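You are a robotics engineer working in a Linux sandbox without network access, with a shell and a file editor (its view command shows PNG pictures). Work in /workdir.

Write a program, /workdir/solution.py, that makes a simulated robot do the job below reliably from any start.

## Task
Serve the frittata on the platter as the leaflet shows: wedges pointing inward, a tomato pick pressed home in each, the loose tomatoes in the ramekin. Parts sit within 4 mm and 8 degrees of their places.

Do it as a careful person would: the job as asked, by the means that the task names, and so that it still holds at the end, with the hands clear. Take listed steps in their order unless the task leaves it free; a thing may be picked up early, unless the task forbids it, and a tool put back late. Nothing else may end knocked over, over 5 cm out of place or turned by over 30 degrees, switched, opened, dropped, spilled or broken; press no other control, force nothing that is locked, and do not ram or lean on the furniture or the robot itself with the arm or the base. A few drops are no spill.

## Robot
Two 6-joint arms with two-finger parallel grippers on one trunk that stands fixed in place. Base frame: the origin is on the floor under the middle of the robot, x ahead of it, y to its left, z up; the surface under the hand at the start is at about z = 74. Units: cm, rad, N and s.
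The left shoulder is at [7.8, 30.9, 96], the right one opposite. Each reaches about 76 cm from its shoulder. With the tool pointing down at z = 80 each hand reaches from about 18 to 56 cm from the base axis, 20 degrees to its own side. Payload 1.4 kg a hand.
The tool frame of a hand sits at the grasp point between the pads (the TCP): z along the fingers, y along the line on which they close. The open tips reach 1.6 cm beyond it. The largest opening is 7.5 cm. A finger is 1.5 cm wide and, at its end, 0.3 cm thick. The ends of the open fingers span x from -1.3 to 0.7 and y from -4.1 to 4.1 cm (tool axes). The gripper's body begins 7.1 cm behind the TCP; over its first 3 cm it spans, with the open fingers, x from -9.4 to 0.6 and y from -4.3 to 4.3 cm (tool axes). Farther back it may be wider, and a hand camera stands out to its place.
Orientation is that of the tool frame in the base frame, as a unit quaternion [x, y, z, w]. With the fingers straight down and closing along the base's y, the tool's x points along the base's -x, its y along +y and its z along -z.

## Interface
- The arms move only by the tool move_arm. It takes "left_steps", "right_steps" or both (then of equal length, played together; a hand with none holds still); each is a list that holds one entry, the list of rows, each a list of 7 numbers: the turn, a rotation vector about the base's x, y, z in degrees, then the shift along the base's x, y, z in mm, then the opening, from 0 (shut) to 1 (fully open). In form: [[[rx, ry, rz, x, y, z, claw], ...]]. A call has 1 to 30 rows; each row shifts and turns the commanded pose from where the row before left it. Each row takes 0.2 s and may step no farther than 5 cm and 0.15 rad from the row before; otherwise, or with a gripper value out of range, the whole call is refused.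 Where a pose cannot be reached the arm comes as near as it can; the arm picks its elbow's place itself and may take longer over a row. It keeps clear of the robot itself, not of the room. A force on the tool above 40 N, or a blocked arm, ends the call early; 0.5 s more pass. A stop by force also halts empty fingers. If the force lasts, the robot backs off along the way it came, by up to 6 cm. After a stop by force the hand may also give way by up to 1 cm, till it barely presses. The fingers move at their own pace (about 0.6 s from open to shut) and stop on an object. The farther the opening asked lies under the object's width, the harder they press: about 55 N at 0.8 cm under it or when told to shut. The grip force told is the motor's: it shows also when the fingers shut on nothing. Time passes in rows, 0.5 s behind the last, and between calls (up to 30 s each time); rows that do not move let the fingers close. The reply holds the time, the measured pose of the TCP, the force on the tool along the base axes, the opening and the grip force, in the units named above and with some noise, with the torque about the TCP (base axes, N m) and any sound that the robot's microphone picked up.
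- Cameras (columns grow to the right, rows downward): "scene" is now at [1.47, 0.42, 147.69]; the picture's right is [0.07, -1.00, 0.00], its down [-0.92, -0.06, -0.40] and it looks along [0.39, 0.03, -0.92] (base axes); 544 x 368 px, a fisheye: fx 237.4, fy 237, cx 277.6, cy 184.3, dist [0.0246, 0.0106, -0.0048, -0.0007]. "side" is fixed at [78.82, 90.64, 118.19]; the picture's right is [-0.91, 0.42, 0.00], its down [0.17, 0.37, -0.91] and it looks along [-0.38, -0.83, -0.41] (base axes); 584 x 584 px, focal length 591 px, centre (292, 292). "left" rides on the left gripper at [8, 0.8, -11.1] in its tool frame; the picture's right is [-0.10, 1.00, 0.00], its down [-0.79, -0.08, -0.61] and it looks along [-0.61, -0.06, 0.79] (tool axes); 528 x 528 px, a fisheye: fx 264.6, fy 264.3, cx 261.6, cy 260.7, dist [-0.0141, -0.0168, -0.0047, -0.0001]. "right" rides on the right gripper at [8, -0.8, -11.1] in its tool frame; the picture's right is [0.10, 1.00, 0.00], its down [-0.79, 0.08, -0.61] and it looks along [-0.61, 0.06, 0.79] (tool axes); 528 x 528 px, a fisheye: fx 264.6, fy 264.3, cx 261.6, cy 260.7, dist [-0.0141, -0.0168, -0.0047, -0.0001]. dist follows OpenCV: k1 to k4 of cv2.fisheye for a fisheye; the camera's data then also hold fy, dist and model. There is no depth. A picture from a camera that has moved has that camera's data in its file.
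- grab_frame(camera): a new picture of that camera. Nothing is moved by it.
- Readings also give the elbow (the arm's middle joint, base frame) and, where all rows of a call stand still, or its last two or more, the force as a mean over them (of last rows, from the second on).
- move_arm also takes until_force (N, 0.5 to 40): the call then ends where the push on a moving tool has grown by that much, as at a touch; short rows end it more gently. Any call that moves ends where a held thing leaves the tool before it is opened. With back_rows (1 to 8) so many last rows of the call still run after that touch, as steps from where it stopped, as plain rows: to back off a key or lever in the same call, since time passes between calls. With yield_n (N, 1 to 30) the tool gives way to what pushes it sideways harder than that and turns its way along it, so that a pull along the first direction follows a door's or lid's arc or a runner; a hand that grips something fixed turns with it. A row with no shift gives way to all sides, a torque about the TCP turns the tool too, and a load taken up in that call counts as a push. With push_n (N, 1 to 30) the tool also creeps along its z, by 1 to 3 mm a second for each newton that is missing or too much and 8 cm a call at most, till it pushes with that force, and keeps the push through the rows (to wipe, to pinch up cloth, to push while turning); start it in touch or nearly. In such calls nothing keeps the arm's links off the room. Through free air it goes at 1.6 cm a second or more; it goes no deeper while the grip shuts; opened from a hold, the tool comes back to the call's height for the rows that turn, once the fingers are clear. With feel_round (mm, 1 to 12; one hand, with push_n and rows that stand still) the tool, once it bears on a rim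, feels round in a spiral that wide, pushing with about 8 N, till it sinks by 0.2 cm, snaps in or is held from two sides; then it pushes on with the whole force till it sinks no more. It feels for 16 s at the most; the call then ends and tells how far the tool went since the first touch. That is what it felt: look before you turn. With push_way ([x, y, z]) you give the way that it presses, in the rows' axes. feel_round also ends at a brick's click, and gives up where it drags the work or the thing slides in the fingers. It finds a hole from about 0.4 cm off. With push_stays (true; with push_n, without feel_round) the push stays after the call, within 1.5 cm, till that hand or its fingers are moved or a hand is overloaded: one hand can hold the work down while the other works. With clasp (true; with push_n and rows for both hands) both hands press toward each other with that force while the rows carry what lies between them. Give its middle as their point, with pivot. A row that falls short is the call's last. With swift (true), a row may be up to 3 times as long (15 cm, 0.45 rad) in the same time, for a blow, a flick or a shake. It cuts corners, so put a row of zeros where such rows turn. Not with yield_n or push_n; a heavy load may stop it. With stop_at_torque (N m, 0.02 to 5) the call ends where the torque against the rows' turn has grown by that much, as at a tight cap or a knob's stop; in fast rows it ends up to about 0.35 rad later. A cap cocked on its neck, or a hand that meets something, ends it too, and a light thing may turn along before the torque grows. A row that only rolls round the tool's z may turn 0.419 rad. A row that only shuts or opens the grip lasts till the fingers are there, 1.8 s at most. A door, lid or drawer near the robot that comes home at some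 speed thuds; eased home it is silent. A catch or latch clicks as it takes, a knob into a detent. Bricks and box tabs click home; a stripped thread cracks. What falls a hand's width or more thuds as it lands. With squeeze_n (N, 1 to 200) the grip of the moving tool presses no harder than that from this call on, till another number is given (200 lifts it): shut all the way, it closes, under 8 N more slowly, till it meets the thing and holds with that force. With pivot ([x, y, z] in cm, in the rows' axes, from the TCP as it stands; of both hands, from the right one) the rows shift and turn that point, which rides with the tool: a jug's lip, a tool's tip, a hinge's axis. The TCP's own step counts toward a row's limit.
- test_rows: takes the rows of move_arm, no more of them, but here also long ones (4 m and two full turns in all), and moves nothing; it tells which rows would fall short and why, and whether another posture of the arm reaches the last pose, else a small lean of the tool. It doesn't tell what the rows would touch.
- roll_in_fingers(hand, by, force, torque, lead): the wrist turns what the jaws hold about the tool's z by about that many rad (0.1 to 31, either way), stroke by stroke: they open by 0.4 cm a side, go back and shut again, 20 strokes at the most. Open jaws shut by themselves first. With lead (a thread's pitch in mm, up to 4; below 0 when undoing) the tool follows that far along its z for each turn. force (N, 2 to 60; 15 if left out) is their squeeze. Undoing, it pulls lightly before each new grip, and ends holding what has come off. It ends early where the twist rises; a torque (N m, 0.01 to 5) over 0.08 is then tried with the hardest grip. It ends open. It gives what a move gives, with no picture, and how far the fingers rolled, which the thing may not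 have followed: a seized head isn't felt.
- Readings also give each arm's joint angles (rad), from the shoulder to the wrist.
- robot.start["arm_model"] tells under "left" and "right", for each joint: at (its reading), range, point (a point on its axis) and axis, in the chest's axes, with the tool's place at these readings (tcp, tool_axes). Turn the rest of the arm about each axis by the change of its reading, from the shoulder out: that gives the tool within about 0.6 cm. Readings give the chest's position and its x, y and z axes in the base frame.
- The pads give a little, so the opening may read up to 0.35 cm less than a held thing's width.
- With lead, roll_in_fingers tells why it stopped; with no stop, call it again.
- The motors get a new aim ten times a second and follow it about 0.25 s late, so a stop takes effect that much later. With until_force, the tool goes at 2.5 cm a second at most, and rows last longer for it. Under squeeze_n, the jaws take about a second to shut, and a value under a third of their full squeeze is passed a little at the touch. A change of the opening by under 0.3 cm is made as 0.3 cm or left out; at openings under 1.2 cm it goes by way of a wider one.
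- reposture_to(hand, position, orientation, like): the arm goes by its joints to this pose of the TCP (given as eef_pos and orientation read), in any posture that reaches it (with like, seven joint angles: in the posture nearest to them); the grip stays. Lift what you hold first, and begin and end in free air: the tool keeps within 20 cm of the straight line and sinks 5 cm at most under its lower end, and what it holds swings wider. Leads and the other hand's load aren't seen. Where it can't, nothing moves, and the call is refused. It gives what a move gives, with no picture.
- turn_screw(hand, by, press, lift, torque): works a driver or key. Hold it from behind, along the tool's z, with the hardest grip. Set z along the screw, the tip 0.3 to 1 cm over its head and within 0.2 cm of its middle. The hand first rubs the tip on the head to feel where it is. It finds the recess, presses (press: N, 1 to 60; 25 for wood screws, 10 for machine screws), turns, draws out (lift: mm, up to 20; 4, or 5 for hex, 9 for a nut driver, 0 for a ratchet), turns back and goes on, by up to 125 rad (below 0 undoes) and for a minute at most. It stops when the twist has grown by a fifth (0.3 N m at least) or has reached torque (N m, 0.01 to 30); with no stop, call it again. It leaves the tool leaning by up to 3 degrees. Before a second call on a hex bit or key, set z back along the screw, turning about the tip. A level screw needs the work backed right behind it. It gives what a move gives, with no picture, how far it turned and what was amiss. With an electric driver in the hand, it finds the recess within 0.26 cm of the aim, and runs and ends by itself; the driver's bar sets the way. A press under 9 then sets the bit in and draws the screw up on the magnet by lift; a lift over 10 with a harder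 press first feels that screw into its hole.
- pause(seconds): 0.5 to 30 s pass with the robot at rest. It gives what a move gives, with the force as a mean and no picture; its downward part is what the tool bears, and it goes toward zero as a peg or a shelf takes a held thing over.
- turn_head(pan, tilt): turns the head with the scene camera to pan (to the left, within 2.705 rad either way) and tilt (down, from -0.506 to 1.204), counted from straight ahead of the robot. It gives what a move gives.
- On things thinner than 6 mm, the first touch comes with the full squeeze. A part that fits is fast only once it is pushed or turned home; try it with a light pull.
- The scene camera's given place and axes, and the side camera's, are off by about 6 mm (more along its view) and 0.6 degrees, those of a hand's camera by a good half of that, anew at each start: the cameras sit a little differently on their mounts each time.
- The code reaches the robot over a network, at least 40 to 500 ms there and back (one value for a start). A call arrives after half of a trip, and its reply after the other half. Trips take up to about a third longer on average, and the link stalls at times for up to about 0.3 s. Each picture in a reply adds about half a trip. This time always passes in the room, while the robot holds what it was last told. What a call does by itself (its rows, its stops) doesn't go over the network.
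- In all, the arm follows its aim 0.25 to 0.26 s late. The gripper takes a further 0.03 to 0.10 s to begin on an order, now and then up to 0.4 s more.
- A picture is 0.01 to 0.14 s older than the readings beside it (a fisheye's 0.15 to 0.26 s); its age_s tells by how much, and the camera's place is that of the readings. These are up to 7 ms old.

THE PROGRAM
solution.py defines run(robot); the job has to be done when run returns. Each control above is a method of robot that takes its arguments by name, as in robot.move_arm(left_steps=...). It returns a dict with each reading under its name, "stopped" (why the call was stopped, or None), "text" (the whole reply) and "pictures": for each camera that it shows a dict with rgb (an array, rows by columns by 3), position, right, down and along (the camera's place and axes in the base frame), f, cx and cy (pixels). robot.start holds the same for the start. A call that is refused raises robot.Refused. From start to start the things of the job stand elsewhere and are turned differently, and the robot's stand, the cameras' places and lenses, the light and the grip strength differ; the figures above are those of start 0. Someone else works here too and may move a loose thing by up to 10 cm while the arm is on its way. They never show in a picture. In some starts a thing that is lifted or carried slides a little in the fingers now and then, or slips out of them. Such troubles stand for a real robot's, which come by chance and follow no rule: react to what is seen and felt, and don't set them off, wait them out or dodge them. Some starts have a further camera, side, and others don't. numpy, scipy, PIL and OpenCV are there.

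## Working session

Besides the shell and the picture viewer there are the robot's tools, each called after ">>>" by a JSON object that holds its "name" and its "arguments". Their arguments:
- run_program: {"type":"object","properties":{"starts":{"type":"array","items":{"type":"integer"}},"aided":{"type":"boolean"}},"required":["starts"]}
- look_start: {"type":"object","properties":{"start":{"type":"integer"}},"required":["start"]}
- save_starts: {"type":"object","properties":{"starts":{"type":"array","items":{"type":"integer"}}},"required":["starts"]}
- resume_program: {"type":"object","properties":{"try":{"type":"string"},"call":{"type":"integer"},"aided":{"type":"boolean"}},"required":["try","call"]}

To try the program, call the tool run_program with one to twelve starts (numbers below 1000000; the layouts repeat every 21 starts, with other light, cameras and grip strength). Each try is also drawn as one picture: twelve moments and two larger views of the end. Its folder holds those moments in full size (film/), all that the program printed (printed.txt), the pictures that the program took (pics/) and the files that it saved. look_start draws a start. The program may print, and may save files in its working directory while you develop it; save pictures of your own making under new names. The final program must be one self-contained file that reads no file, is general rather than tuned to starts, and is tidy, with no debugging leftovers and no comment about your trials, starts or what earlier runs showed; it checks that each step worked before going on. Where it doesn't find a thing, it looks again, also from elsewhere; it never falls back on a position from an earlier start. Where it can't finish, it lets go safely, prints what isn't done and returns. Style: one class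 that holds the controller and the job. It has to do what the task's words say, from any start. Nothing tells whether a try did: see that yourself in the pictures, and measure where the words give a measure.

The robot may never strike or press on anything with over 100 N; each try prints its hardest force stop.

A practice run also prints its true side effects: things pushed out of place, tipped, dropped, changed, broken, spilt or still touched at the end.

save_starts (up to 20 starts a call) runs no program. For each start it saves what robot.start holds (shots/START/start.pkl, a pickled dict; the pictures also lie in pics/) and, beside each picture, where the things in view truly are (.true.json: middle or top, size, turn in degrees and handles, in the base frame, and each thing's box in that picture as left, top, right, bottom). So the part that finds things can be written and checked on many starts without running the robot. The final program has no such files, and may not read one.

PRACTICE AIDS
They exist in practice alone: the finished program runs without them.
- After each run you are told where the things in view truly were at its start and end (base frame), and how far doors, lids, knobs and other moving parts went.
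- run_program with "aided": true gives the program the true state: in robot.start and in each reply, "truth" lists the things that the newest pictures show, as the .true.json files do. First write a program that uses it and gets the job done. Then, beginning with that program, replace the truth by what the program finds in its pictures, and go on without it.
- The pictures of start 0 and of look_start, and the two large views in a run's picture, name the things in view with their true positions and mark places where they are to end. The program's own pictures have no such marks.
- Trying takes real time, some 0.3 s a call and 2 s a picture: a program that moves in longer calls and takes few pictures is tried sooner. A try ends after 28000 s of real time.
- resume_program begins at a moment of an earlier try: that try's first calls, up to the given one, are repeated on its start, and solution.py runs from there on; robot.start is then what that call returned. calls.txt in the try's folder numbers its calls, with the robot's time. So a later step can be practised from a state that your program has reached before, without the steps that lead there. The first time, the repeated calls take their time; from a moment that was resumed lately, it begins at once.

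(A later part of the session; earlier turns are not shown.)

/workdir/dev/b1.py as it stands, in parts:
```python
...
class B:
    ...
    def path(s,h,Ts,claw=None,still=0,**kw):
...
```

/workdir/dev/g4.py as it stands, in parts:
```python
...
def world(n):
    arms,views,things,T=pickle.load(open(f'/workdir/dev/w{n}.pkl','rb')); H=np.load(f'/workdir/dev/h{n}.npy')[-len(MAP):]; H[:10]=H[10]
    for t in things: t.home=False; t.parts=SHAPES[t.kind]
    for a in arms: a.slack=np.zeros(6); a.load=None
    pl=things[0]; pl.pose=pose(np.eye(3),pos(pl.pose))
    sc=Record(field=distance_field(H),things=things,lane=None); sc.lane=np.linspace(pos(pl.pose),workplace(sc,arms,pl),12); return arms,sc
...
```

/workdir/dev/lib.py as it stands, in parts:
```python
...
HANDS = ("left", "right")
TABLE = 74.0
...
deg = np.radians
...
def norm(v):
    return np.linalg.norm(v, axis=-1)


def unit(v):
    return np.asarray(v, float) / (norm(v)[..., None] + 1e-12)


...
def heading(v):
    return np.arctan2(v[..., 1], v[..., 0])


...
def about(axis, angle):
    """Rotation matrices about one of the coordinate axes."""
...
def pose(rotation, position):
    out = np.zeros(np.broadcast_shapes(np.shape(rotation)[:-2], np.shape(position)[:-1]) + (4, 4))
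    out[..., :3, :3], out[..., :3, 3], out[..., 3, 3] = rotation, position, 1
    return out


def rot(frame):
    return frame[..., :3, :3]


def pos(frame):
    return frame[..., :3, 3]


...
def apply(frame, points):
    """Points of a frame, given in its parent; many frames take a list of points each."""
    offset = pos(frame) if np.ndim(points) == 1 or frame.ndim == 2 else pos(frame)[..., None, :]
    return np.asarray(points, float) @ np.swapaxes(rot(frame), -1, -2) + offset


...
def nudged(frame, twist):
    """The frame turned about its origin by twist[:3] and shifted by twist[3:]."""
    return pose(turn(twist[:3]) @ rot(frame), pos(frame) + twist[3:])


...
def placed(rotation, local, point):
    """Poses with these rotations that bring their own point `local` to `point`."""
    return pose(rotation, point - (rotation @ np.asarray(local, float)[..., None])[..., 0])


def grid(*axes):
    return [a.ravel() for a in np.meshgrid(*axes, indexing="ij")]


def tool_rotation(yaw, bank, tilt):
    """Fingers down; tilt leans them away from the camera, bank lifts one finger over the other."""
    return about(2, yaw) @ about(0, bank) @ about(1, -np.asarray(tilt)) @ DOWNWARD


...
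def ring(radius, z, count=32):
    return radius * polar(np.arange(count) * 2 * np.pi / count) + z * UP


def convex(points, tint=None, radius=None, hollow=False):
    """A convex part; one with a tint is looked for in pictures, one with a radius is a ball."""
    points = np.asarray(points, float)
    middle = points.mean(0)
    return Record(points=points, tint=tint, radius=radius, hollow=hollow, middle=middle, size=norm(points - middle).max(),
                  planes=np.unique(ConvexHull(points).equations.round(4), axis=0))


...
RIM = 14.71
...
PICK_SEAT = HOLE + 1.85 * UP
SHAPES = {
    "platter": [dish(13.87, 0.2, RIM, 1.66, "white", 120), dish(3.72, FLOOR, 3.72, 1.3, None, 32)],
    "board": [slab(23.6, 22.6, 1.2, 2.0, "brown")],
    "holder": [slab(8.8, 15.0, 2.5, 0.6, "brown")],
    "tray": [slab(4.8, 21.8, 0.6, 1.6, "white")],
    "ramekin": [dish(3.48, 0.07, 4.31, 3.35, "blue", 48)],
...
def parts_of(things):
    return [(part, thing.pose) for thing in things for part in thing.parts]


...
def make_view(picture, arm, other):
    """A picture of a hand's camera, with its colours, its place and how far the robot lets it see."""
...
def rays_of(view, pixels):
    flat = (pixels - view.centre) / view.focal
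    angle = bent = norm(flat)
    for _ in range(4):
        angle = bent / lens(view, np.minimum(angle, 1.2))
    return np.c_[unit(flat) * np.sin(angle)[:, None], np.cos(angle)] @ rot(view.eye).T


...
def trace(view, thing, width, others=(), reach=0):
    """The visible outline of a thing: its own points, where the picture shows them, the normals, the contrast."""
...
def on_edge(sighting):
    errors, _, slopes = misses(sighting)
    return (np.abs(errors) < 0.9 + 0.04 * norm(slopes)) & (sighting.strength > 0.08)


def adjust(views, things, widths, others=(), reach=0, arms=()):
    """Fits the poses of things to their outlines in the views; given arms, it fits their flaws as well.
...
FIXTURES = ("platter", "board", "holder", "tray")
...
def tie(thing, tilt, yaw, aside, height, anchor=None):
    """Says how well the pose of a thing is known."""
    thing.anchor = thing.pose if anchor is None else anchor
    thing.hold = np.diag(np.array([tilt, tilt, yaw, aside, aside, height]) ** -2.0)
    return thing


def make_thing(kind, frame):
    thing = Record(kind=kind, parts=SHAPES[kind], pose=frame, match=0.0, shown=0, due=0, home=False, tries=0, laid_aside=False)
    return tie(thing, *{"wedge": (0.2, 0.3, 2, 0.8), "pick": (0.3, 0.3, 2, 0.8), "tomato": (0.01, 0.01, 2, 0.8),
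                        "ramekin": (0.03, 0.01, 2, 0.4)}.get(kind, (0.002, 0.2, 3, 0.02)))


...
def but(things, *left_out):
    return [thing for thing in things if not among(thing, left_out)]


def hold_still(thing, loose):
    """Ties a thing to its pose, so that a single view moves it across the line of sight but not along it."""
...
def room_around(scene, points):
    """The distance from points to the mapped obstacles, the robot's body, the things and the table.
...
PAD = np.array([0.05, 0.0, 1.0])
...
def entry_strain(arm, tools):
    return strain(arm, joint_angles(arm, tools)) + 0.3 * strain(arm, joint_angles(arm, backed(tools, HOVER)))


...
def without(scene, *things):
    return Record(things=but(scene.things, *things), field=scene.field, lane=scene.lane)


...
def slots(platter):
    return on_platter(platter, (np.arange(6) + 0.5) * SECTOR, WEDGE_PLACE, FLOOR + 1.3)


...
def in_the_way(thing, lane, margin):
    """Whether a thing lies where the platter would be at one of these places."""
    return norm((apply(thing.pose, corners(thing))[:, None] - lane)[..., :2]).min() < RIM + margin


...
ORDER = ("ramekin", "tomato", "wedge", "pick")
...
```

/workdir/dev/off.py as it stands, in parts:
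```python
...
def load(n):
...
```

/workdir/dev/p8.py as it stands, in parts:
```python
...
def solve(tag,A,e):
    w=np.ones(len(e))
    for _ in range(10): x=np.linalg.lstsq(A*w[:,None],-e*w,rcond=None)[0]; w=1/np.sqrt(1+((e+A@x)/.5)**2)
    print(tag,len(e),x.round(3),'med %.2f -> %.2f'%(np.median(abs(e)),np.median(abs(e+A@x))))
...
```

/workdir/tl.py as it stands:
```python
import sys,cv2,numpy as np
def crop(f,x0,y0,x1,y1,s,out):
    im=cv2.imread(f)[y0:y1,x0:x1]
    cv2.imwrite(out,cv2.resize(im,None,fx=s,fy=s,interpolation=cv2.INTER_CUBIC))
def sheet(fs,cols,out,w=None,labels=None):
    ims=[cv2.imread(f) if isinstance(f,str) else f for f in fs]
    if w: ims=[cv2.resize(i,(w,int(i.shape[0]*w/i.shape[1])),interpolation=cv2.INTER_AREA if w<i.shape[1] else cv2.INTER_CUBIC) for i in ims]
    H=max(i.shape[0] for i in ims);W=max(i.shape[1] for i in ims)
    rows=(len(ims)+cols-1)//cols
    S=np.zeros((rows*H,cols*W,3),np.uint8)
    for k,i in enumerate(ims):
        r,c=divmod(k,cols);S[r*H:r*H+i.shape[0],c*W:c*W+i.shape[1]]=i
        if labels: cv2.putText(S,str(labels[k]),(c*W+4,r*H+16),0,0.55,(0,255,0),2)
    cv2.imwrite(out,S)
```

View /workdir/v/a.png

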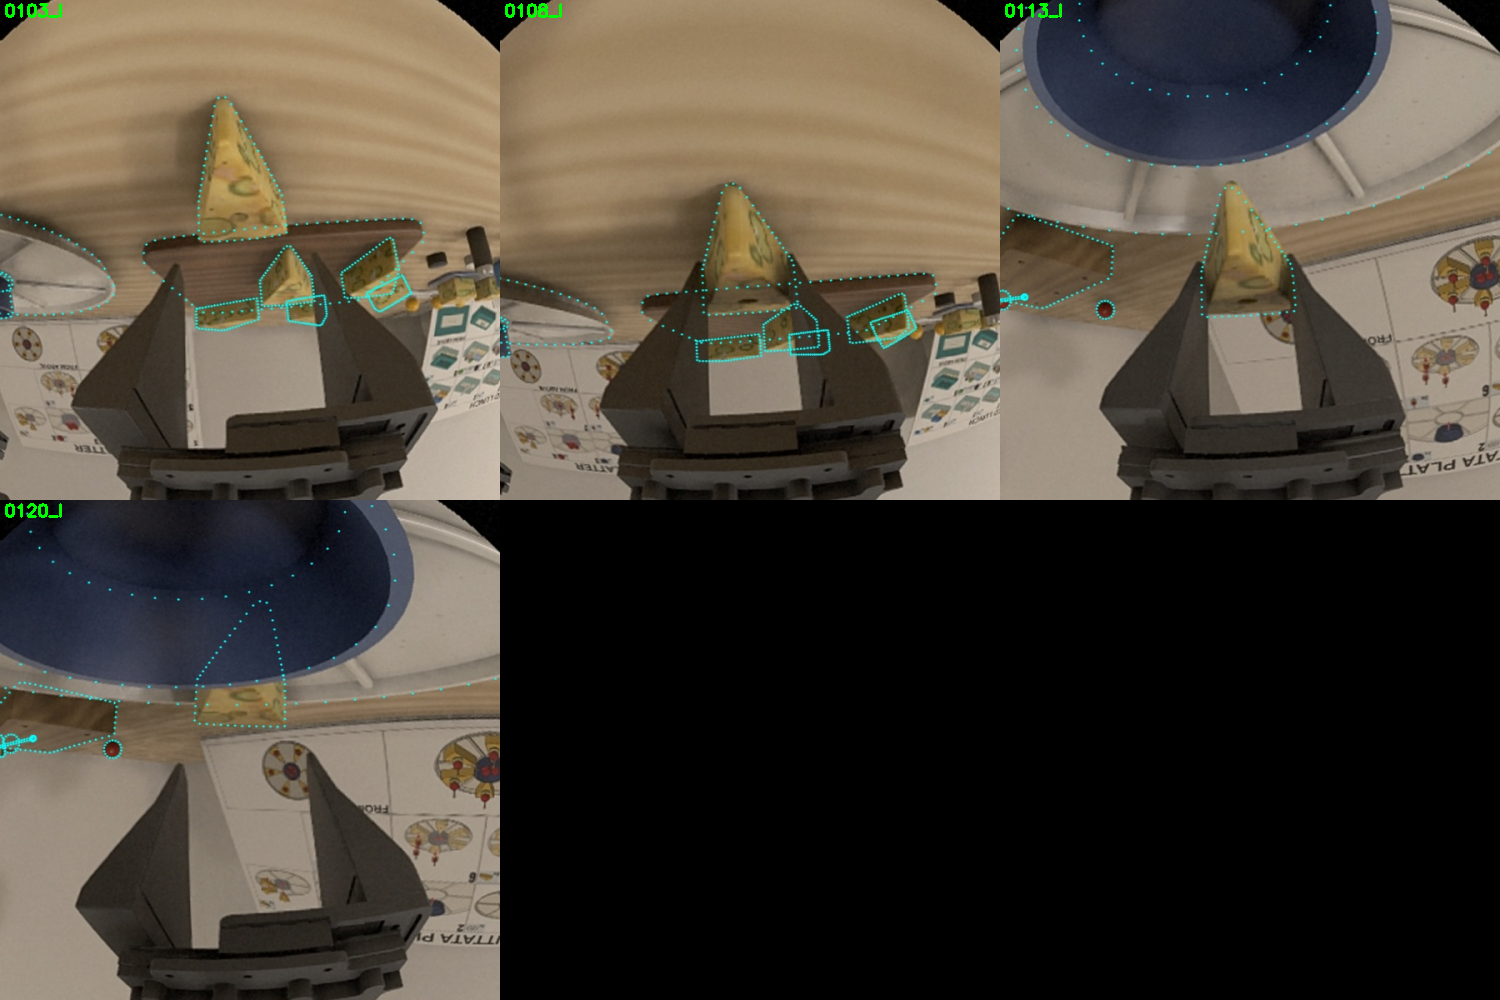

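```bash
cd /workdir/dev && cat r2.py | head -40; cat > r3.py <<'EOF'
from g4 import *
arms,sc=world(0); L,R=arms
print('wedge: feasible tilt range (reverse | forward) with strain<0.5')
tl=deg(np.arange(-40,66,5.))
for y in (-7,1,6):
  for x in (34,37,40,43):
    pl=make_thing('platter',pose(np.eye(3),[x,y,TABLE])); out=[]
    for k,S in enumerate(slots(pl)):
        s=''
        for flip in (0,np.pi):
            tools=S@placed(tool_rotation(flip+0*tl,0*tl,tl),PAD,[1.0,0,0]); ok=entry_strain(L,tools)<0.5
            s+=('%3.0f..%2.0f'%(np.degrees(tl[ok].min()),np.degrees(tl[ok].max())) if ok.any() else '   -   ')+'|'
        out.append(s)
    print(x,y,'  '.join(out))
print('pick: b range')
for y in (-7,1,6):
  for x in (34,37,40,43):
    pl=make_thing('platter',pose(np.eye(3),[x,y,TABLE])); out=[]
    for k,S in enumerate(slots(pl)):
        yaw,b=grid(deg(np.arange(0,360,6)),deg(np.arange(10,90,5.)))
        tools=placed(tool_rotation(yaw,0*b,b),PAD,apply(S,PICK_SEAT)); ok=entry_strain(R,tools)<0.5
        out.append('%3.0f..%2.0f'%(np.degrees(b[ok].min()),np.degrees(b[ok].max())) if ok.any() else '   -   ')
    print(x,y,'  '.join(out))
for n in range(20):
    arms,sc=world(n); pl=sc.things[0]; out=[]
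    for x in (34,37,40,43,46):
        lane=np.linspace(pos(pl.pose),[x,pl.pose[1,3],TABLE],12)
        fixed=without(sc,pl,*(t for t in sc.things if t.kind not in FIXTURES))
        out.append('%s %.1f'%(''.join(t.kind[0] for t in sc.things if t.kind in ORDER and in_the_way(t,lane,1.2)).ljust(5), room_around(fixed,lane[:,None]+ring(RIM,1,48)).min()))
    print(n,pos(pl.pose)[:2].round(1),' | '.join(out))
EOF
python r3.py
```

```text
from r1 import *
def pc(arm,pl,ram,W,k,b):
    far=[j for j in range(6) if norm(pos(W[j].pose)-arm.base)>norm(pos(W[k].pose)-arm.base)]
    P=[make_thing('pick',W[j].pose@pose(np.eye(3),PICK_SEAT)) for j in far]
    arm.held=pose(about(1,deg(b))@np.diag([1,-1,-1.]),PAD); arm.gap=2.2
    f=pick_places(W[k],arm.held); arm.reading=joint_angles(arm,pose(tool_rotation(heading(pos(W[k].pose)-arm.base),0.,deg(b)),pos(W[k].pose)))
    r=plan_release(Record(things=[pl,ram,*W,*P],field=free),arm,f); return r.cost if r else 99
for y in (1,-4,6):
    for x in (52,50,48,46,44):
        pl,ram,W=setup(x,y,0)
        print(x,y,' '.join('[%d %s]'%(30+60*k,' '.join('%4.1f'%pc(R,pl,ram,W,k,b) for b in (30,40,47,54))) for k in range(6)).replace('99.0','   -'),flush=True)
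ims=[]
for n in range(20):
    arms,scene=world(n); pl=scene.things[0]; fix=Record(field=scene.field,things=[t for t in scene.things if t.kind in FIXTURES[1:]]); out=[]
    for x in (50,48,46,44,42):
        ok=[]
        for dy in np.arange(-10,11,1):
            c=np.linspace(pos(pl.pose),[x,pl.pose[1,3]+dy,74],8)
            if room_around(fix,c[:,None]+ring(14.7,1,60))[2:].min()>.8: ok.append(dy)
        c=np.linspace(pos(pl.pose),[x,pl.pose[1,3],74],8)
        z=''.join(t.kind[0] for t in scene.things if t.kind not in FIXTURES and norm((np.vstack([apply(t.pose,p.points) for p in SHAPES[t.kind]])[:,None]-c)[...,:2]).min()<16)
        out.append('%d:%s %s'%(x,(ok[0],ok[-1]) if ok else None,z))
    print(n,'%.0f'%pl.pose[1,3],' | '.join(out).replace('np.int64',''))
wedge: feasible tilt range (reverse | forward) with strain<0.5
34 -7   0..65|-40..10|     -   |-20..65|     -   |-20..65|  -35..55|-40..40|   20..65|   -   |   25..65|   -   |
37 -7  15..65|-40.. 0|     -   |-20..65|     -   |-15..65|  -35..45|-40..45|   25..65|   -   |   30..65|   -   |
40 -7  30..65|-40..-15|     -   |-10..65|     -   |-10..65|  -30..35|-20..45|   35..65|   -   |   35..65|   -   |
43 -7  45..65|-40..-30|     -   | -5..65|     -   | -5..65|  -20..15|  5..40|   40..65|   -   |   40..65|   -   |
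34 1 -15..65|-40..-15|  -40..-20|-35..65|     -   |-30..55|  -40..40|-40..45|    5..65|   -   |   10..65|   -   |
37 1  -5..65|-40..-20|  -40..-15|-35..65|     -   |-25..60|  -40..35|-40..50|   10..65|   -   |   15..65|   -   |
40 1   5..65|   -   |  -40..-10|-30..65|     -   |-20..60|  -40..30|-40..55|   15..65|   -   |   20..65|   -   |
43 1  15..65|   -   |  -40..-5|-25..65|     -   |-15..60|  -40..25|-30..65|   20..65|   -   |   25..65|   -   |
34 6 -20..65|-40..-35|  -40.. 0|-40..65|     -   |-35..40|  -40..35|-40..50|   -5..65|   -   |    5..65|   -   |
37 6 -10..65|   -   |  -40.. 0|-40..65|     -   |-30..45|  -40..30|-40..55|    0..65|   -   |   10..65|   -   |
40 6   0..65|   -   |  -40.. 5|-40..65|     -   |-25..55|  -40..25|-40..60|    5..65|   -   |   15..65|   -   |
43 6  10..65|   -   |  -40..10|-35..65|     -   |-20..60|  -40..15|-40..65|   10..65|   -   |   20..65|   -   |
pick: b range
34 -7  10..85   10..85   10..80   10..75   10..80   10..85
37 -7  10..85   10..85   10..80   10..80   10..80   10..85
40 -7  15..85   10..85   10..85   10..80   10..85   10..85
43 -7  20..85   15..85   10..85   10..80   10..85   10..85
34 1  15..85   15..85   10..85   10..80   10..80   10..85
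37 1  20..85   15..85   10..85   10..80   10..85   10..85
40 1  25..85   20..85   10..85   10..80   10..85   15..85
43 1  30..85   25..85   10..85   10..85   10..85   20..85
34 6  25..85   20..85   10..85   10..85   10..85   10..85
37 6  30..85   25..85   10..85   10..85   10..85   15..85
40 6  35..85   30..85   10..85   10..85   10..85   20..85
43 6  40..85   35..85   10..85   10..85   10..85   25..85
0 [56.6  0.6] wtp   -0.2 | wtp   2.0 | wtp   2.0 | wtp   2.0 | wtp   2.0
1 [56.6 -3.9] tpp   -0.2 | tp    1.8 | tp    1.8 | tp    1.8 | tp    1.8
2 [56.5 -8.9] wtp   -0.2 | wtp   1.8 | wtp   1.8 | wtp   1.8 | wtp   1.8
3 [56.4 -9.2] wtpp  -0.2 | wtpp  1.7 | wtp   1.7 | wtp   1.7 | wtp   1.7
4 [56.7 -8.3] p     -0.2 | p     1.7 | p     1.7 | p     1.7 | p     1.7
5 [56.5  1.1] ppp   -0.2 | ppp   1.8 | ppp   1.8 | ppp   1.8 | pp    1.8
6 [56.7 -3.9] ttw   -0.2 | ttw   1.5 | ttw   1.5 | ttw   1.5 | tt    1.5
7 [56.8  2.4] wp    -0.2 | wp    1.8 | wp    1.8 | wp    1.8 | wp    1.8
8 [56.6  1.3] pp    -0.2 | p     1.8 | p     1.8 | p     1.8 | p     1.8
9 [57.5  2.4] wwtp  -0.2 | wwtp  1.8 | wwt   1.8 | wwt   1.8 | wwt   1.8
10 [56.7  0.7] ppww  -0.2 | ppww  1.9 | ppww  1.9 | ppww  1.9 | pww   1.9
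11 [56.5  6.2] wwt   -0.2 | wwt   2.0 | ww    2.0 | ww    2.0 | ww    2.0
12 [56.6 -4.2] wpp   -0.2 | wpp   1.9 | wpp   1.9 | wpp   1.9 | wpp   1.9
13 [56.5  1.1] pp    -0.2 | pp    1.8 | pp    1.8 | pp    1.8 | pp    1.8
14 [56.6 -3.9] t     -0.2 | t     1.7 | t     1.7 | t     1.7 |       1.7
15 [56.6  1. ] wttpp -0.2 | wttpp 1.9 | wttp  1.9 | wttp  1.9 | wttp  1.9
16 [56.5 -3.7] wp    -0.2 | wp    1.7 | wp    1.7 | wp    1.6 | w     1.7
17 [56.6  0.8] wtpp  -0.2 | wtpp  2.0 | wtpp  2.0 | wtp   2.0 | wtp   2.0
18 [56.6  1.3] tp    -0.2 | tp    1.9 | tp    1.9 | p     1.9 | p     1.9
19 [56.6  6.6] wpp   -0.2 | wpp   2.0 | wpp   2.0 | wpp   2.0 | wp    2.0
```

```bash
cd /workdir/dev && cat off.py o1.py; python - <<'EOF'
import pickle,cv2,numpy as np,sys
sys.path.insert(0,'/workdir/dev')
from off import *
ims=[]
for n,c in ((103,(150,70,290,210)),(113,(170,120,310,260)),(328,(150,70,290,210)),(348,(150,70,290,210))):
    import glob
    f=glob.glob('/workdir/runs/029_start8/obs/%04d.pkl'%n)
    if not f: continue
    st,hand,pic,truth=pickle.load(open(f[0],'rb'))
    x0,y0,x1,y1=c; im=pic['rgb'][y0:y1+20,x0+30:x1+50,::-1]
    ims.append(cv2.resize((255*(im/255.)**.7).astype(np.uint8),None,fx=4.5,fy=4.5,interpolation=cv2.INTER_CUBIC))
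cv2.imwrite('/workdir/v/a.png',np.vstack([np.hstack(ims[:2]),np.hstack(ims[2:4])]) if len(ims)==4 else np.hstack(ims))
print([u for u in truth if 'wedge' in u['name']][:2])
EOF
```

```text
import sys,glob,pickle,json,time,copy; sys.path.insert(0,'/workdir'); sys.path.insert(0,'/workdir/dev')
from lib import *
from tl import sheet
np.set_printoptions(precision=2,suppress=True,linewidth=200)
def load(n):
    f=sorted(glob.glob(f'/workdir/runs/01[2-5]_start{n}/log.pkl'))[-1]; D=pickle.load(open(f,'rb'))
    arms=[read_arm(D['start'],h) for h in HANDS]; views=[]; truth=[]
    for d in D['log']:
        for a,st in zip(arms,d['arms']): vars(a).update({k:st[k] for k in('seat','reading','way','gap')})
        i=HANDS.index(d['hand']); views.append(make_view(d['pic'],arms[i],arms[1-i])); truth+=d.get('truth') or []
    for f in glob.glob(f'/workdir/shots/{n}/pics/*.true.json'): truth+=json.load(open(f))['things']
    T=[]
    for t in truth:
        if not any(norm(np.array(t['centre'])-u['centre'])<1 and t['name']==u['name'] for u in T): T.append(t)
    return D,arms,views,T
def gam(rgb): return (255*(np.clip(rgb[...,::-1],0,255)/255.)**.75).astype(np.uint8)
def ortho(views,z=0,res=.15,med=True,box=(16,90,-64,70)):
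    P=np.stack(np.meshgrid(np.arange(box[1],box[0],-res),np.arange(box[3],box[2],-res),[TABLE+z],indexing='ij'),-1)[:,:,0]; S=0;W=1e-9
    for v in views:
        px,seen=in_sight(v,P); d=P-pos(v.eye); w=(seen*(-d[...,2]/norm(d)**3*1e3)**2)[...,None]; S=S+w*sample(v.rgb,px); W=W+w
    return gam(S/W)
def draw(v,things=(),sight=(),k=2,mask=True):
    im=cv2.resize(gam(v.rgb),None,fx=k,fy=k,interpolation=cv2.INTER_CUBIC)
    if mask:
        m=cv2.resize((v.depth<1e3).astype(np.uint8),im.shape[1::-1],interpolation=0); im[cv2.morphologyEx(m,cv2.MORPH_GRADIENT,np.ones((2,2)))>0]=(255,0,255)
    for part,T in parts_of(things):
        P,_=outline(part,apply(inverse(T),pos(v.eye))); cv2.polylines(im,[np.int32((project(v,apply(T,P)).clip(-2000,2000)*k-.5)*16)],True,(255,255,0),1,cv2.LINE_AA,4)
    for *_,s in sight:
        if s.view is v:
            for g,st,e in zip(s.pixels,s.strength,misses(s)[0]): cv2.circle(im,tuple(np.int32((g*k-.5)*16)),20,(0,255,0) if st>.08 and abs(e)<1.2 else (0,0,255),-1,cv2.LINE_AA,4)
    return im

def topview(views,things,z=1.9,res=.12,box=(16,86,-60,56)):
    im=ortho(views,z,res,box=box)
    for t in things:
        for part in SHAPES[t.kind]:
            P=apply(t.pose,part.points); uv=np.c_[(box[3]-P[:,1]),(box[1]-P[:,0])]/res; cv2.polylines(im,[cv2.convexHull(np.int32(uv*16))],True,(255,255,0) if t.pose[2,2]>.98 or t.kind!='wedge' else (0,0,255),1,cv2.LINE_AA,4)
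        cv2.putText(im,'%.2f'%t.match,(int((box[3]-t.pose[1,3])/res)+8,int((box[1]-t.pose[0,3])/res)-8),0,.4,(255,0,0),1,cv2.LINE_AA)
    return im
from off import *
def obs(run,n):
    state,name,pic,truth=pickle.load(open(glob.glob(f'/workdir/runs/{run}*/obs/{n:04d}.pkl')[-1],'rb'))
    arms=state['arms']; i=HANDS.index(name); return state,arms[i],make_view(pic,arms[i],arms[1-i]),truth
if __name__=='__main__':
    vs=[]
    for n in (58,60,68,91,101,109,131,140,159,161,167):
        st,arm,v,_=obs('015',n); pl=[t for t in st['things'] if t.kind=='platter']; pl[0].pose=pose(np.eye(3),[56.5,.55,74]); tie(pl[0],1e-4,1e-4,1e-3,1e-3); adjust([v],pl,(3,1.5,1),arms=[arm]); vs.append(v)
    ims=[]
    for z in (0.2,0.4,0.6,0.8,1.0,1.2):
        P=np.stack(np.meshgrid(np.arange(57,42,-.03),np.arange(8,-7,-.03),[TABLE+z],indexing='ij'),-1)[:,:,0]; S=0;W=1e-9
        for v in vs:
            px,seen=in_sight(v,P); c=sample(v.rgb,px); seen&=c[...,0]>c[...,2]; S=S+seen[...,None]*c; W=W+seen[...,None]
        ims.append(np.clip((S/W)[...,::-1]*2.2-170,0,255).astype(np.uint8))
    sheet(ims,3,'/workdir/v/a.png',w=500,labels=[.2,.4,.6,.8,1,1.2])
[{'name': 'frittata wedge', 'centre': [48.0, 38.1, 76.5], 'size': [8.8, 5.1, 2.6], 'yaw': 9.0, 'tilt': 0, 'foot_top_z': [75.2, 77.8]}, {'name': 'frittata wedge', 'centre': [56.0, -3.8, 76.1], 'size': [8.8, 5.1, 2.6], 'yaw': -30.0, 'tilt': 0, 'foot_top_z': [74.8, 77.4]}]
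```

View /workdir/v/a.png

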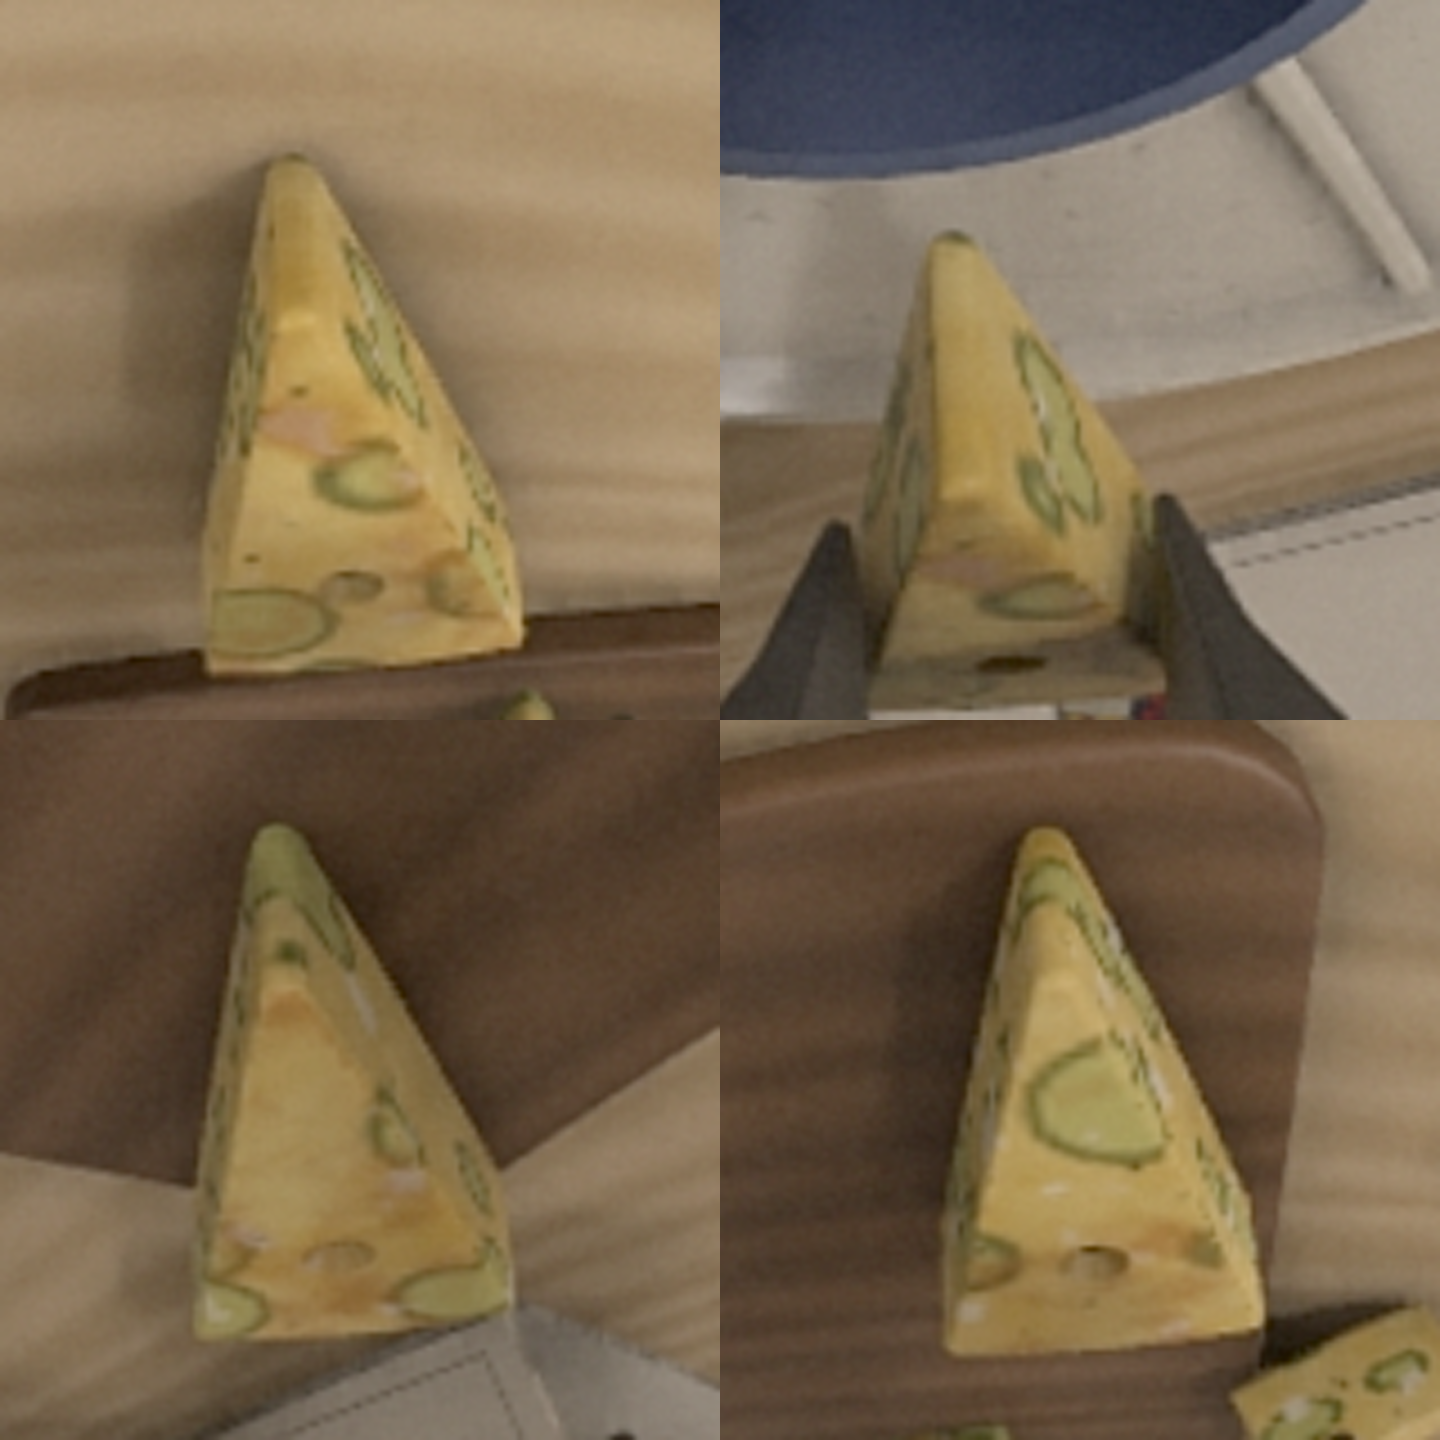

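```bash
cd /workdir/dev && cat > c1.py <<'EOF'
from o1 import *
import lib
def shape(p):
    tipx,tipw,cx,cy,endx,hb,ht,bev,rc,rt=p
    def outl(i):
        pts=[(tipx+i,max(tipw-rt-i*.7,.01)),(tipx+rt+i*.5,tipw+.28*rt-i),(cx-rc-i*.5,cy-.28*rc-i),(cx+.27*rc-i,cy-rc-i*.5)]
        sag=endx-cx; pts+=[(endx-i-sag*(f*f),cy*f) for f in (.66,.33)]
        return [(x,s*y) for x,y in pts for s in (1,-1)]+[(endx-i,0)]
    return np.array([[x,y,z] for z,i in ((-hb,bev),(-hb+bev,0),(ht-bev,0),(ht,bev)) for x,y in outl(i)])
names='tipx tipw cx cy endx hb ht bev rc rt'.split()
p=np.array([-4.35,.25,4.05,2.55,4.4,1.3,1.3,.1,.12,.12])
def resid(P,T,v,rays):
    # signed angle (px) of rays outside the silhouette
    eye=pos(v.eye); W=apply(T,P)-eye; ah=unit(W.mean(0)); r=unit(np.cross(ah,[.3,.5,.8])); d=np.cross(ah,r)
    H=W[cv2.convexHull((W@np.c_[r,d]/(W@ah)[:,None]).astype(np.float32),returnPoints=False)[:,0]]
    N=unit(np.cross(H,np.roll(H,-1,0))); N*=-np.sign(N@ah)[:,None]
    return (rays@N.T).max(1)*264
data=[]
part=convex(shape(p),'egg')
for n in range(20):
    arms,views,things,T=pickle.load(open(f'w{n}.pkl','rb'))
    for t in things: t.parts=SHAPES[t.kind]
    for t in things:
        if t.kind=='wedge' and t.match>.8:
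            t.parts=[part]
            for v in views:
                if norm(pos(v.eye)-pos(t.pose))<32:
                    s=trace(v,t,1.5,parts_of(but(things,t)))
                    if s and on_edge(s).sum()>35: k=s.strength>.12; data.append((Record(eye=v.eye),t.pose,rays_of(v,s.pixels[k]),np.array([.01]*3+[.07]*3),n,0))
print(len(data))
for f in sorted(glob.glob('/workdir/runs/02[1-9]*/obs/*.pkl')):
    state,name,pic,truth=pickle.load(open(f,'rb')); arms=state['arms']; i=HANDS.index(name); a=arms[i]
    t=a.load if a.load else (state['focus'][-1] if state['focus'] else None)
    if t is None or t.kind!='wedge' or len(getattr(t,'parts',[0]))>1: continue
    v=make_view(pic,a,arms[1-i]); t.parts=[part]
    for u in state['things']: u.parts=getattr(u,'parts',SHAPES[u.kind])
    if a.load: t.pose=v.tool@a.held
    o=but(state['things'],t); adjust([v],[tie(t,.08,.08,.3,.3)],(5,3,1.5),o,reach=16); s=trace(v,t,1.5,parts_of(o))
    if s and t.match>.75 and t.shown>40: k=s.strength>.12; data.append((Record(eye=v.eye),t.pose,rays_of(v,s.pixels[k]),np.array([.1]*3+[1.]*3),20,1))
print(len(data)); pickle.dump(data,open('c1.pkl','wb'))
EOF
python c1.py; cat > c2.py <<'EOF'
src=open('c1.py').read().split('data=[]')[0]; exec(src)
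data=pickle.load(open('c1.pkl','rb')); tw=np.zeros((len(data),6)); bias=0.
for it in range(5):
    A=np.diag([1/.1**2]*10+[1.]); b=np.zeros(11); P=shape(p); Ps=[shape(p+1e-3*e) for e in np.eye(10)]; back=[]; st=[[],[]]
    for i,(v,T,rays,sig,n,close) in enumerate(data):
        T=nudged(T,tw[i]); e=resid(P,T,v,rays); J=np.array([resid(Q,T,v,rays)-e for Q in Ps]).T*1e3; K=np.array([resid(P,nudged(T,1e-4*x),v,rays)-e for x in np.eye(6)]).T*1e4
        e=e-bias; J=np.c_[J,-np.ones(len(e))]; w=1/(1+(e/.7)**2)/.5**2/4*(3 if close else 1); C=np.linalg.inv(K.T@(K*w[:,None])+np.diag(sig**-2.)); B=J.T@(K*w[:,None]); g=K.T@(w*e)+tw[i]/sig**2
        A+=J.T@(J*w[:,None])-B@C@B.T; b-=J.T@(w*e)-B@C@g; back.append((C,B,g)); st[close]+=list(e)
    d=np.linalg.solve(A,b); p=p+d[:10]; bias+=d[10]; p[7:]=p[7:].clip(.01)
    for i,(C,B,g) in enumerate(back): tw[i]-=C@(g+B.T@d)
    print(dict(zip(names,p.round(3).tolist())),'bias %.2f'%bias,[round(float(np.median(np.abs(x))),3) for x in st],flush=True)
print(np.sqrt(np.diag(np.linalg.inv(A))).round(3).tolist())
EOF
python c2.py
```

```text
Traceback (most recent call last):
  File "/workdir/dev/c1.py", line 28, in <module>
    s=trace(v,t,1.5,parts_of(but(things,t)))
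  File "/workdir/dev/lib.py", line 597, in trace
    offsets, strength = np.hstack([find_edges(view, tint, at + shift, out, width) for _, at, out, tint in pieces])
                                   ~~~~~~~~~~^^^^^^^^^^^^^^^^^^^^^^^^^^^^^^^^^^^^
  File "/workdir/dev/lib.py", line 561, in find_edges
    shades, rgb = shade(view, tint, lines).mean(0), sample(view.rgb, lines).mean(0)
                  ~~~~~^^^^^^^^^^^^^^^^^^^
  File "/workdir/dev/lib.py", line 553, in shade
    return np.clip((sample(view.colour, pixels) - view.arm.table) @ TINTS[tint], 2 * low - high, 2 * high - low)
                           ^^^^^^^^^^^
AttributeError: 'types.SimpleNamespace' object has no attribute 'colour'
Traceback (most recent call last):
  File "/workdir/dev/c2.py", line 2, in <module>
    data=pickle.load(open('c1.pkl','rb')); tw=np.zeros((len(data),6)); bias=0.
                     ~~~~^^^^^^^^^^^^^^^
FileNotFoundError: [Errno 2] No such file or directory: 'c1.pkl'
```

```bash
cd /workdir/dev && python - <<'EOF'
s=open('c1.py').read()
s=s.replace("""    for t in things: t.parts=SHAPES[t.kind]
""","""    for t in things: t.parts=SHAPES[t.kind]
    for v,u in zip(views,load(n)[2]): v.rgb,v.colour,v.depth=u.rgb,u.colour,u.depth
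""")
open('c1.py','w').write(s)
EOF
python c1.py && python c2.py
```

```text
332
637
{'tipx': -4.358, 'tipw': 0.22, 'cx': 4.039, 'cy': 2.557, 'endx': 4.415, 'hb': 1.271, 'ht': 1.291, 'bev': 0.095, 'rc': 0.133, 'rt': 0.135} bias 0.11 [0.29, 0.215]
{'tipx': -4.365, 'tipw': 0.208, 'cx': 4.034, 'cy': 2.557, 'endx': 4.415, 'hb': 1.263, 'ht': 1.287, 'bev': 0.092, 'rc': 0.136, 'rt': 0.137} bias 0.16 [0.197, 0.188]
{'tipx': -4.369, 'tipw': 0.203, 'cx': 4.032, 'cy': 2.555, 'endx': 4.414, 'hb': 1.259, 'ht': 1.285, 'bev': 0.091, 'rc': 0.136, 'rt': 0.14} bias 0.18 [0.188, 0.185]
{'tipx': -4.371, 'tipw': 0.2, 'cx': 4.031, 'cy': 2.554, 'endx': 4.413, 'hb': 1.257, 'ht': 1.283, 'bev': 0.089, 'rc': 0.136, 'rt': 0.143} bias 0.19 [0.186, 0.183]
{'tipx': -4.372, 'tipw': 0.198, 'cx': 4.03, 'cy': 2.553, 'endx': 4.412, 'hb': 1.256, 'ht': 1.282, 'bev': 0.088, 'rc': 0.136, 'rt': 0.145} bias 0.20 [0.186, 0.182]
[0.008, 0.003, 0.006, 0.005, 0.006, 0.009, 0.008, 0.005, 0.003, 0.007, 0.043]
```

```bash
cd /workdir/dev && cat > c3.py <<'EOF'
src=open('c1.py').read().split('data=[]')[0]; exec(src)
new=convex(shape([-4.372,.198,4.03,2.553,4.412,1.256,1.282,.088,.136,.145]),'egg'); old=SHAPES['wedge'][0]; print(len(new.planes),len(old.planes))
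rows=[]
for f in sorted(glob.glob('/workdir/runs/02[1-9]*/obs/*.pkl')):
    state,name,pic,truth=pickle.load(open(f,'rb')); arms=state['arms']; i=HANDS.index(name); a=arms[i]; t=a.load
    if t is None or t.kind!='wedge' or not state['focus']: continue
    v=make_view(pic,a,arms[1-i]); things=state['things']; pl=state['platter']
    for u in things: u.parts=getattr(u,'parts',SHAPES[u.kind])
    t.parts=[old]; t.pose=v.tool@a.held
    near=[u for u in things if norm(pos(u.pose)-pos(v.tool))<14+1.5*u.parts[0].size]
    adjust([v],[hold_still(u,False) for u in near],(4,2,1.2),[t],arms=[a])
    tp=[u for u in truth if 'platter' in u['name']]; tw=[u for u in truth if 'wedge' in u['name'] and norm(np.array(u['centre'])-pos(t.pose))<2]
    if not tp or not tw: continue
    true=np.array(tw[0]['centre'])-tp[0]['centre']+[0,0,.8]; out=[]
    for part in (old,new):
        t.parts=[part]; t.pose=v.tool@a.held; adjust([v],[tie(t,.08,.08,.3,.3)],(5,3,1.5),things,reach=16); adjust([v],[tie(t,.08,.08,.3,.3)],(1.2,),things)
        out+=[(pos(t.pose)-pos(pl.pose)-true)@about(2,heading(t.pose[:3,0])),round(t.match,2)]
    rev=rot(a.held)[0,0]<0; tilt=np.degrees(np.arccos(-v.tool[2,2]))
    if t.match>.8: print(f[14:24],f[-8:-4],'rev' if rev else 'fwd','%.0f z%.1f'%(tilt,true[2]),*out); rows.append((rev,*out[0],*out[2]))
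rows=np.array(rows)
for r in (0,1): k=rows[:,0]==r; print(r,k.sum(),np.median(rows[k,1:],0),rows[k,1:].std(0))
EOF
python c3.py | tail -60
```

```text
021_start8 0156 fwd 37 z6.1 [-0.19 -0.04 -0.08] 0.96 [-0.25 -0.05 -0.08] 0.94
021_start8 0158 fwd 38 z3.5 [-0.18  0.06 -0.16] 0.97 [-0.23  0.05 -0.16] 0.96
021_start8 0195 fwd 37 z6.1 [-0.12 -0.05 -0.05] 0.9 [-0.12 -0.04 -0.02] 0.86
021_start8 0197 fwd 37 z3.3 [ 0.01 -0.   -0.08] 0.98 [-0.04 -0.   -0.09] 0.99
021_start8 0256 fwd 7 z6.5 [-0.25 -0.1  -0.4 ] 0.99 [-0.2  -0.09 -0.34] 0.99
021_start8 0258 fwd 7 z3.9 [-0.3  -0.07 -0.33] 1.0 [-0.25 -0.06 -0.27] 1.0
021_start8 0277 fwd 7 z3.5 [-0.33 -0.07 -0.24] 1.0 [-0.29 -0.07 -0.18] 1.0
021_start8 0295 fwd 7 z3.4 [-0.26 -0.01 -0.17] 1.0 [-0.21 -0.01 -0.11] 1.0
021_start8 0311 fwd 7 z3.5 [-0.24 -0.09 -0.18] 1.0 [-0.19 -0.09 -0.11] 1.0
021_start8 0329 fwd 7 z3.5 [-0.31 -0.08 -0.27] 1.0 [-0.26 -0.07 -0.21] 0.99
021_start8 0345 fwd 7 z3.5 [-0.24 -0.02 -0.22] 1.0 [-0.2  -0.02 -0.17] 1.0
021_start8 0362 fwd 7 z3.5 [-0.28 -0.06 -0.34] 1.0 [-0.23 -0.05 -0.28] 1.0
021_start8 0448 fwd 14 z6.4 [-0.2  -0.03 -0.24] 0.99 [-0.11 -0.04 -0.14] 0.98
021_start8 0450 fwd 15 z3.7 [-0.25 -0.02 -0.11] 0.98 [-0.15 -0.04 -0.02] 0.99
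021_start8 0469 fwd 8 z3.4 [-0.2   0.12 -0.21] 0.98 [-0.13  0.09 -0.12] 0.98
021_start8 0529 fwd 7 z6.6 [-0.14 -0.13 -0.19] 0.97 [-0.08 -0.15 -0.11] 0.97
021_start8 0531 fwd 7 z3.6 [-0.17 -0.06 -0.2 ] 0.96 [-0.1  -0.08 -0.12] 0.98
021_start8 0547 fwd 7 z2.1 [-0.1  -0.03 -0.17] 0.97 [-0.04 -0.04 -0.08] 0.94
021_start8 0628 fwd 7 z5.5 [-0.18 -0.02 -0.2 ] 0.97 [-0.13 -0.03 -0.14] 0.96
021_start8 0630 fwd 13 z3.0 [-0.28 -0.08 -0.16] 0.97 [-0.23 -0.08 -0.11] 0.96
024_start2 0079 fwd 34 z6.2 [-0.2  -0.03 -0.19] 0.97 [-0.16 -0.03 -0.15] 0.98
024_start2 0081 fwd 34 z3.4 [-0.23 -0.08 -0.12] 0.98 [-0.21 -0.08 -0.08] 0.98
024_start2 0161 fwd 22 z6.1 [-0.18 -0.01 -0.12] 0.96 [-0.12 -0.   -0.05] 0.95
024_start2 0163 fwd 22 z3.4 [-0.19 -0.05 -0.14] 0.97 [-0.14 -0.05 -0.09] 0.95
024_start3 0078 fwd 30 z6.4 [-0.23 -0.08 -0.18] 0.98 [-0.18 -0.08 -0.14] 0.98
024_start3 0080 fwd 30 z3.5 [-0.18 -0.09 -0.15] 0.97 [-0.15 -0.1  -0.12] 0.97
024_start3 0166 fwd 22 z6.4 [-0.2  -0.03 -0.16] 0.97 [-0.11 -0.04 -0.07] 0.96
024_start3 0168 fwd 22 z3.6 [-0.18  0.05 -0.13] 0.97 [-0.07  0.04 -0.03] 0.95
025_start2 0058 fwd 21 z5.8 [-0.24 -0.06 -0.17] 0.95 [-0.2  -0.06 -0.13] 0.96
025_start2 0060 fwd 22 z3.7 [-0.23 -0.01 -0.17] 0.96 [-0.19 -0.01 -0.12] 0.95
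025_start2 0107 fwd 22 z6.2 [-0.24 -0.08 -0.14] 0.98 [-0.2  -0.08 -0.08] 1.0
025_start2 0109 fwd 22 z3.6 [-0.18  0.02 -0.16] 1.0 [-0.12  0.01 -0.1 ] 1.0
025_start2 0157 fwd 22 z6.4 [-0.23 -0.09 -0.18] 0.98 [-0.16 -0.08 -0.11] 0.96
025_start2 0159 fwd 21 z3.4 [-0.09 -0.02 -0.11] 0.98 [-0.04 -0.02 -0.05] 0.99
025_start2 0203 fwd 23 z4.7 [-0.07 -0.07 -0.12] 0.96 [-0.16 -0.07 -0.11] 0.94
025_start2 0397 fwd 22 z6.4 [-0.24  0.01 -0.14] 0.9 [-0.21  0.   -0.09] 0.89
025_start2 0399 fwd 22 z3.7 [-0.23  0.05 -0.12] 0.95 [-0.2   0.04 -0.09] 0.95
025_start8 0058 fwd 37 z6.0 [-0.07 -0.02  0.  ] 0.96 [-0.12 -0.03  0.  ] 0.94
025_start8 0060 fwd 38 z3.5 [-0.11 -0.02 -0.1 ] 0.94 [-0.16 -0.03 -0.1 ] 0.93
025_start8 0107 fwd 36 z6.2 [-0.26 -0.08 -0.09] 0.91 [-0.24 -0.08 -0.06] 0.91
025_start8 0109 fwd 37 z3.4 [-0.21 -0.09 -0.11] 0.98 [-0.23 -0.09 -0.09] 0.95
025_start8 0174 fwd 7 z6.5 [-0.19 -0.08 -0.21] 0.97 [-0.14 -0.05 -0.15] 0.99
025_start8 0176 fwd 6 z3.6 [-0.16 -0.07 -0.26] 0.99 [-0.12 -0.04 -0.21] 1.0
025_start8 0239 fwd 7 z6.6 [-0.24 -0.   -0.32] 0.9 [-0.19 -0.02 -0.24] 0.91
025_start8 0241 fwd 7 z3.7 [-0.24 -0.03 -0.2 ] 0.96 [-0.2  -0.05 -0.14] 0.96
025_start8 0300 fwd 8 z6.7 [-0.27 -0.05 -0.25] 0.97 [-0.22 -0.06 -0.18] 0.93
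025_start8 0302 fwd 7 z3.8 [-0.27 -0.08 -0.27] 0.98 [-0.23 -0.09 -0.2 ] 0.97
025_start8 0365 fwd 15 z6.4 [-0.14 -0.03 -0.14] 0.94 [-0.06 -0.03 -0.06] 0.91
025_start8 0367 fwd 15 z3.5 [-0.21  0.04 -0.1 ] 0.96 [-0.12  0.04 -0.02] 0.96
029_start8 0113 rev 37 z6.0 [ 0.42  0.12 -0.1 ] 1.0 [ 0.33  0.13 -0.07] 1.0
029_start8 0131 rev 37 z3.7 [ 0.29  0.49 -0.48] 0.96 [ 0.27  0.46 -0.45] 0.87
029_start8 0194 rev 38 z3.7 [0.38 0.18 0.06] 0.87 [0.34 0.19 0.04] 0.9
029_start8 0254 rev 31 z6.5 [ 0.75  0.1  -0.45] 0.98 [ 0.68  0.11 -0.42] 0.98
029_start8 0317 rev 37 z6.0 [ 0.74  0.14 -0.2 ] 1.0 [ 0.63  0.15 -0.15] 1.0
029_start8 0337 rev 41 z5.9 [0.05 0.32 0.07] 0.97 [-0.04  0.34  0.09] 0.97
029_start8 0357 rev 38 z5.9 [ 0.27 -0.14  0.06] 0.95 [ 0.24 -0.13  0.04] 0.94
029_start8 0380 rev 37 z3.3 [ 0.27 -0.23 -0.06] 0.71 [ 0.26 -0.16 -0.06] 0.88
029_start8 0398 rev 38 z3.3 [-0.01  0.04  0.31] 1.0 [-0.03  0.06  0.27] 1.0
0 61 [-0.2  -0.05 -0.16 -0.16 -0.05 -0.11] [0.06 0.05 0.08 0.06 0.04 0.07]
1 9 [ 0.29  0.12 -0.06  0.27  0.13 -0.06] [0.25 0.2  0.24 0.23 0.19 0.22]
```

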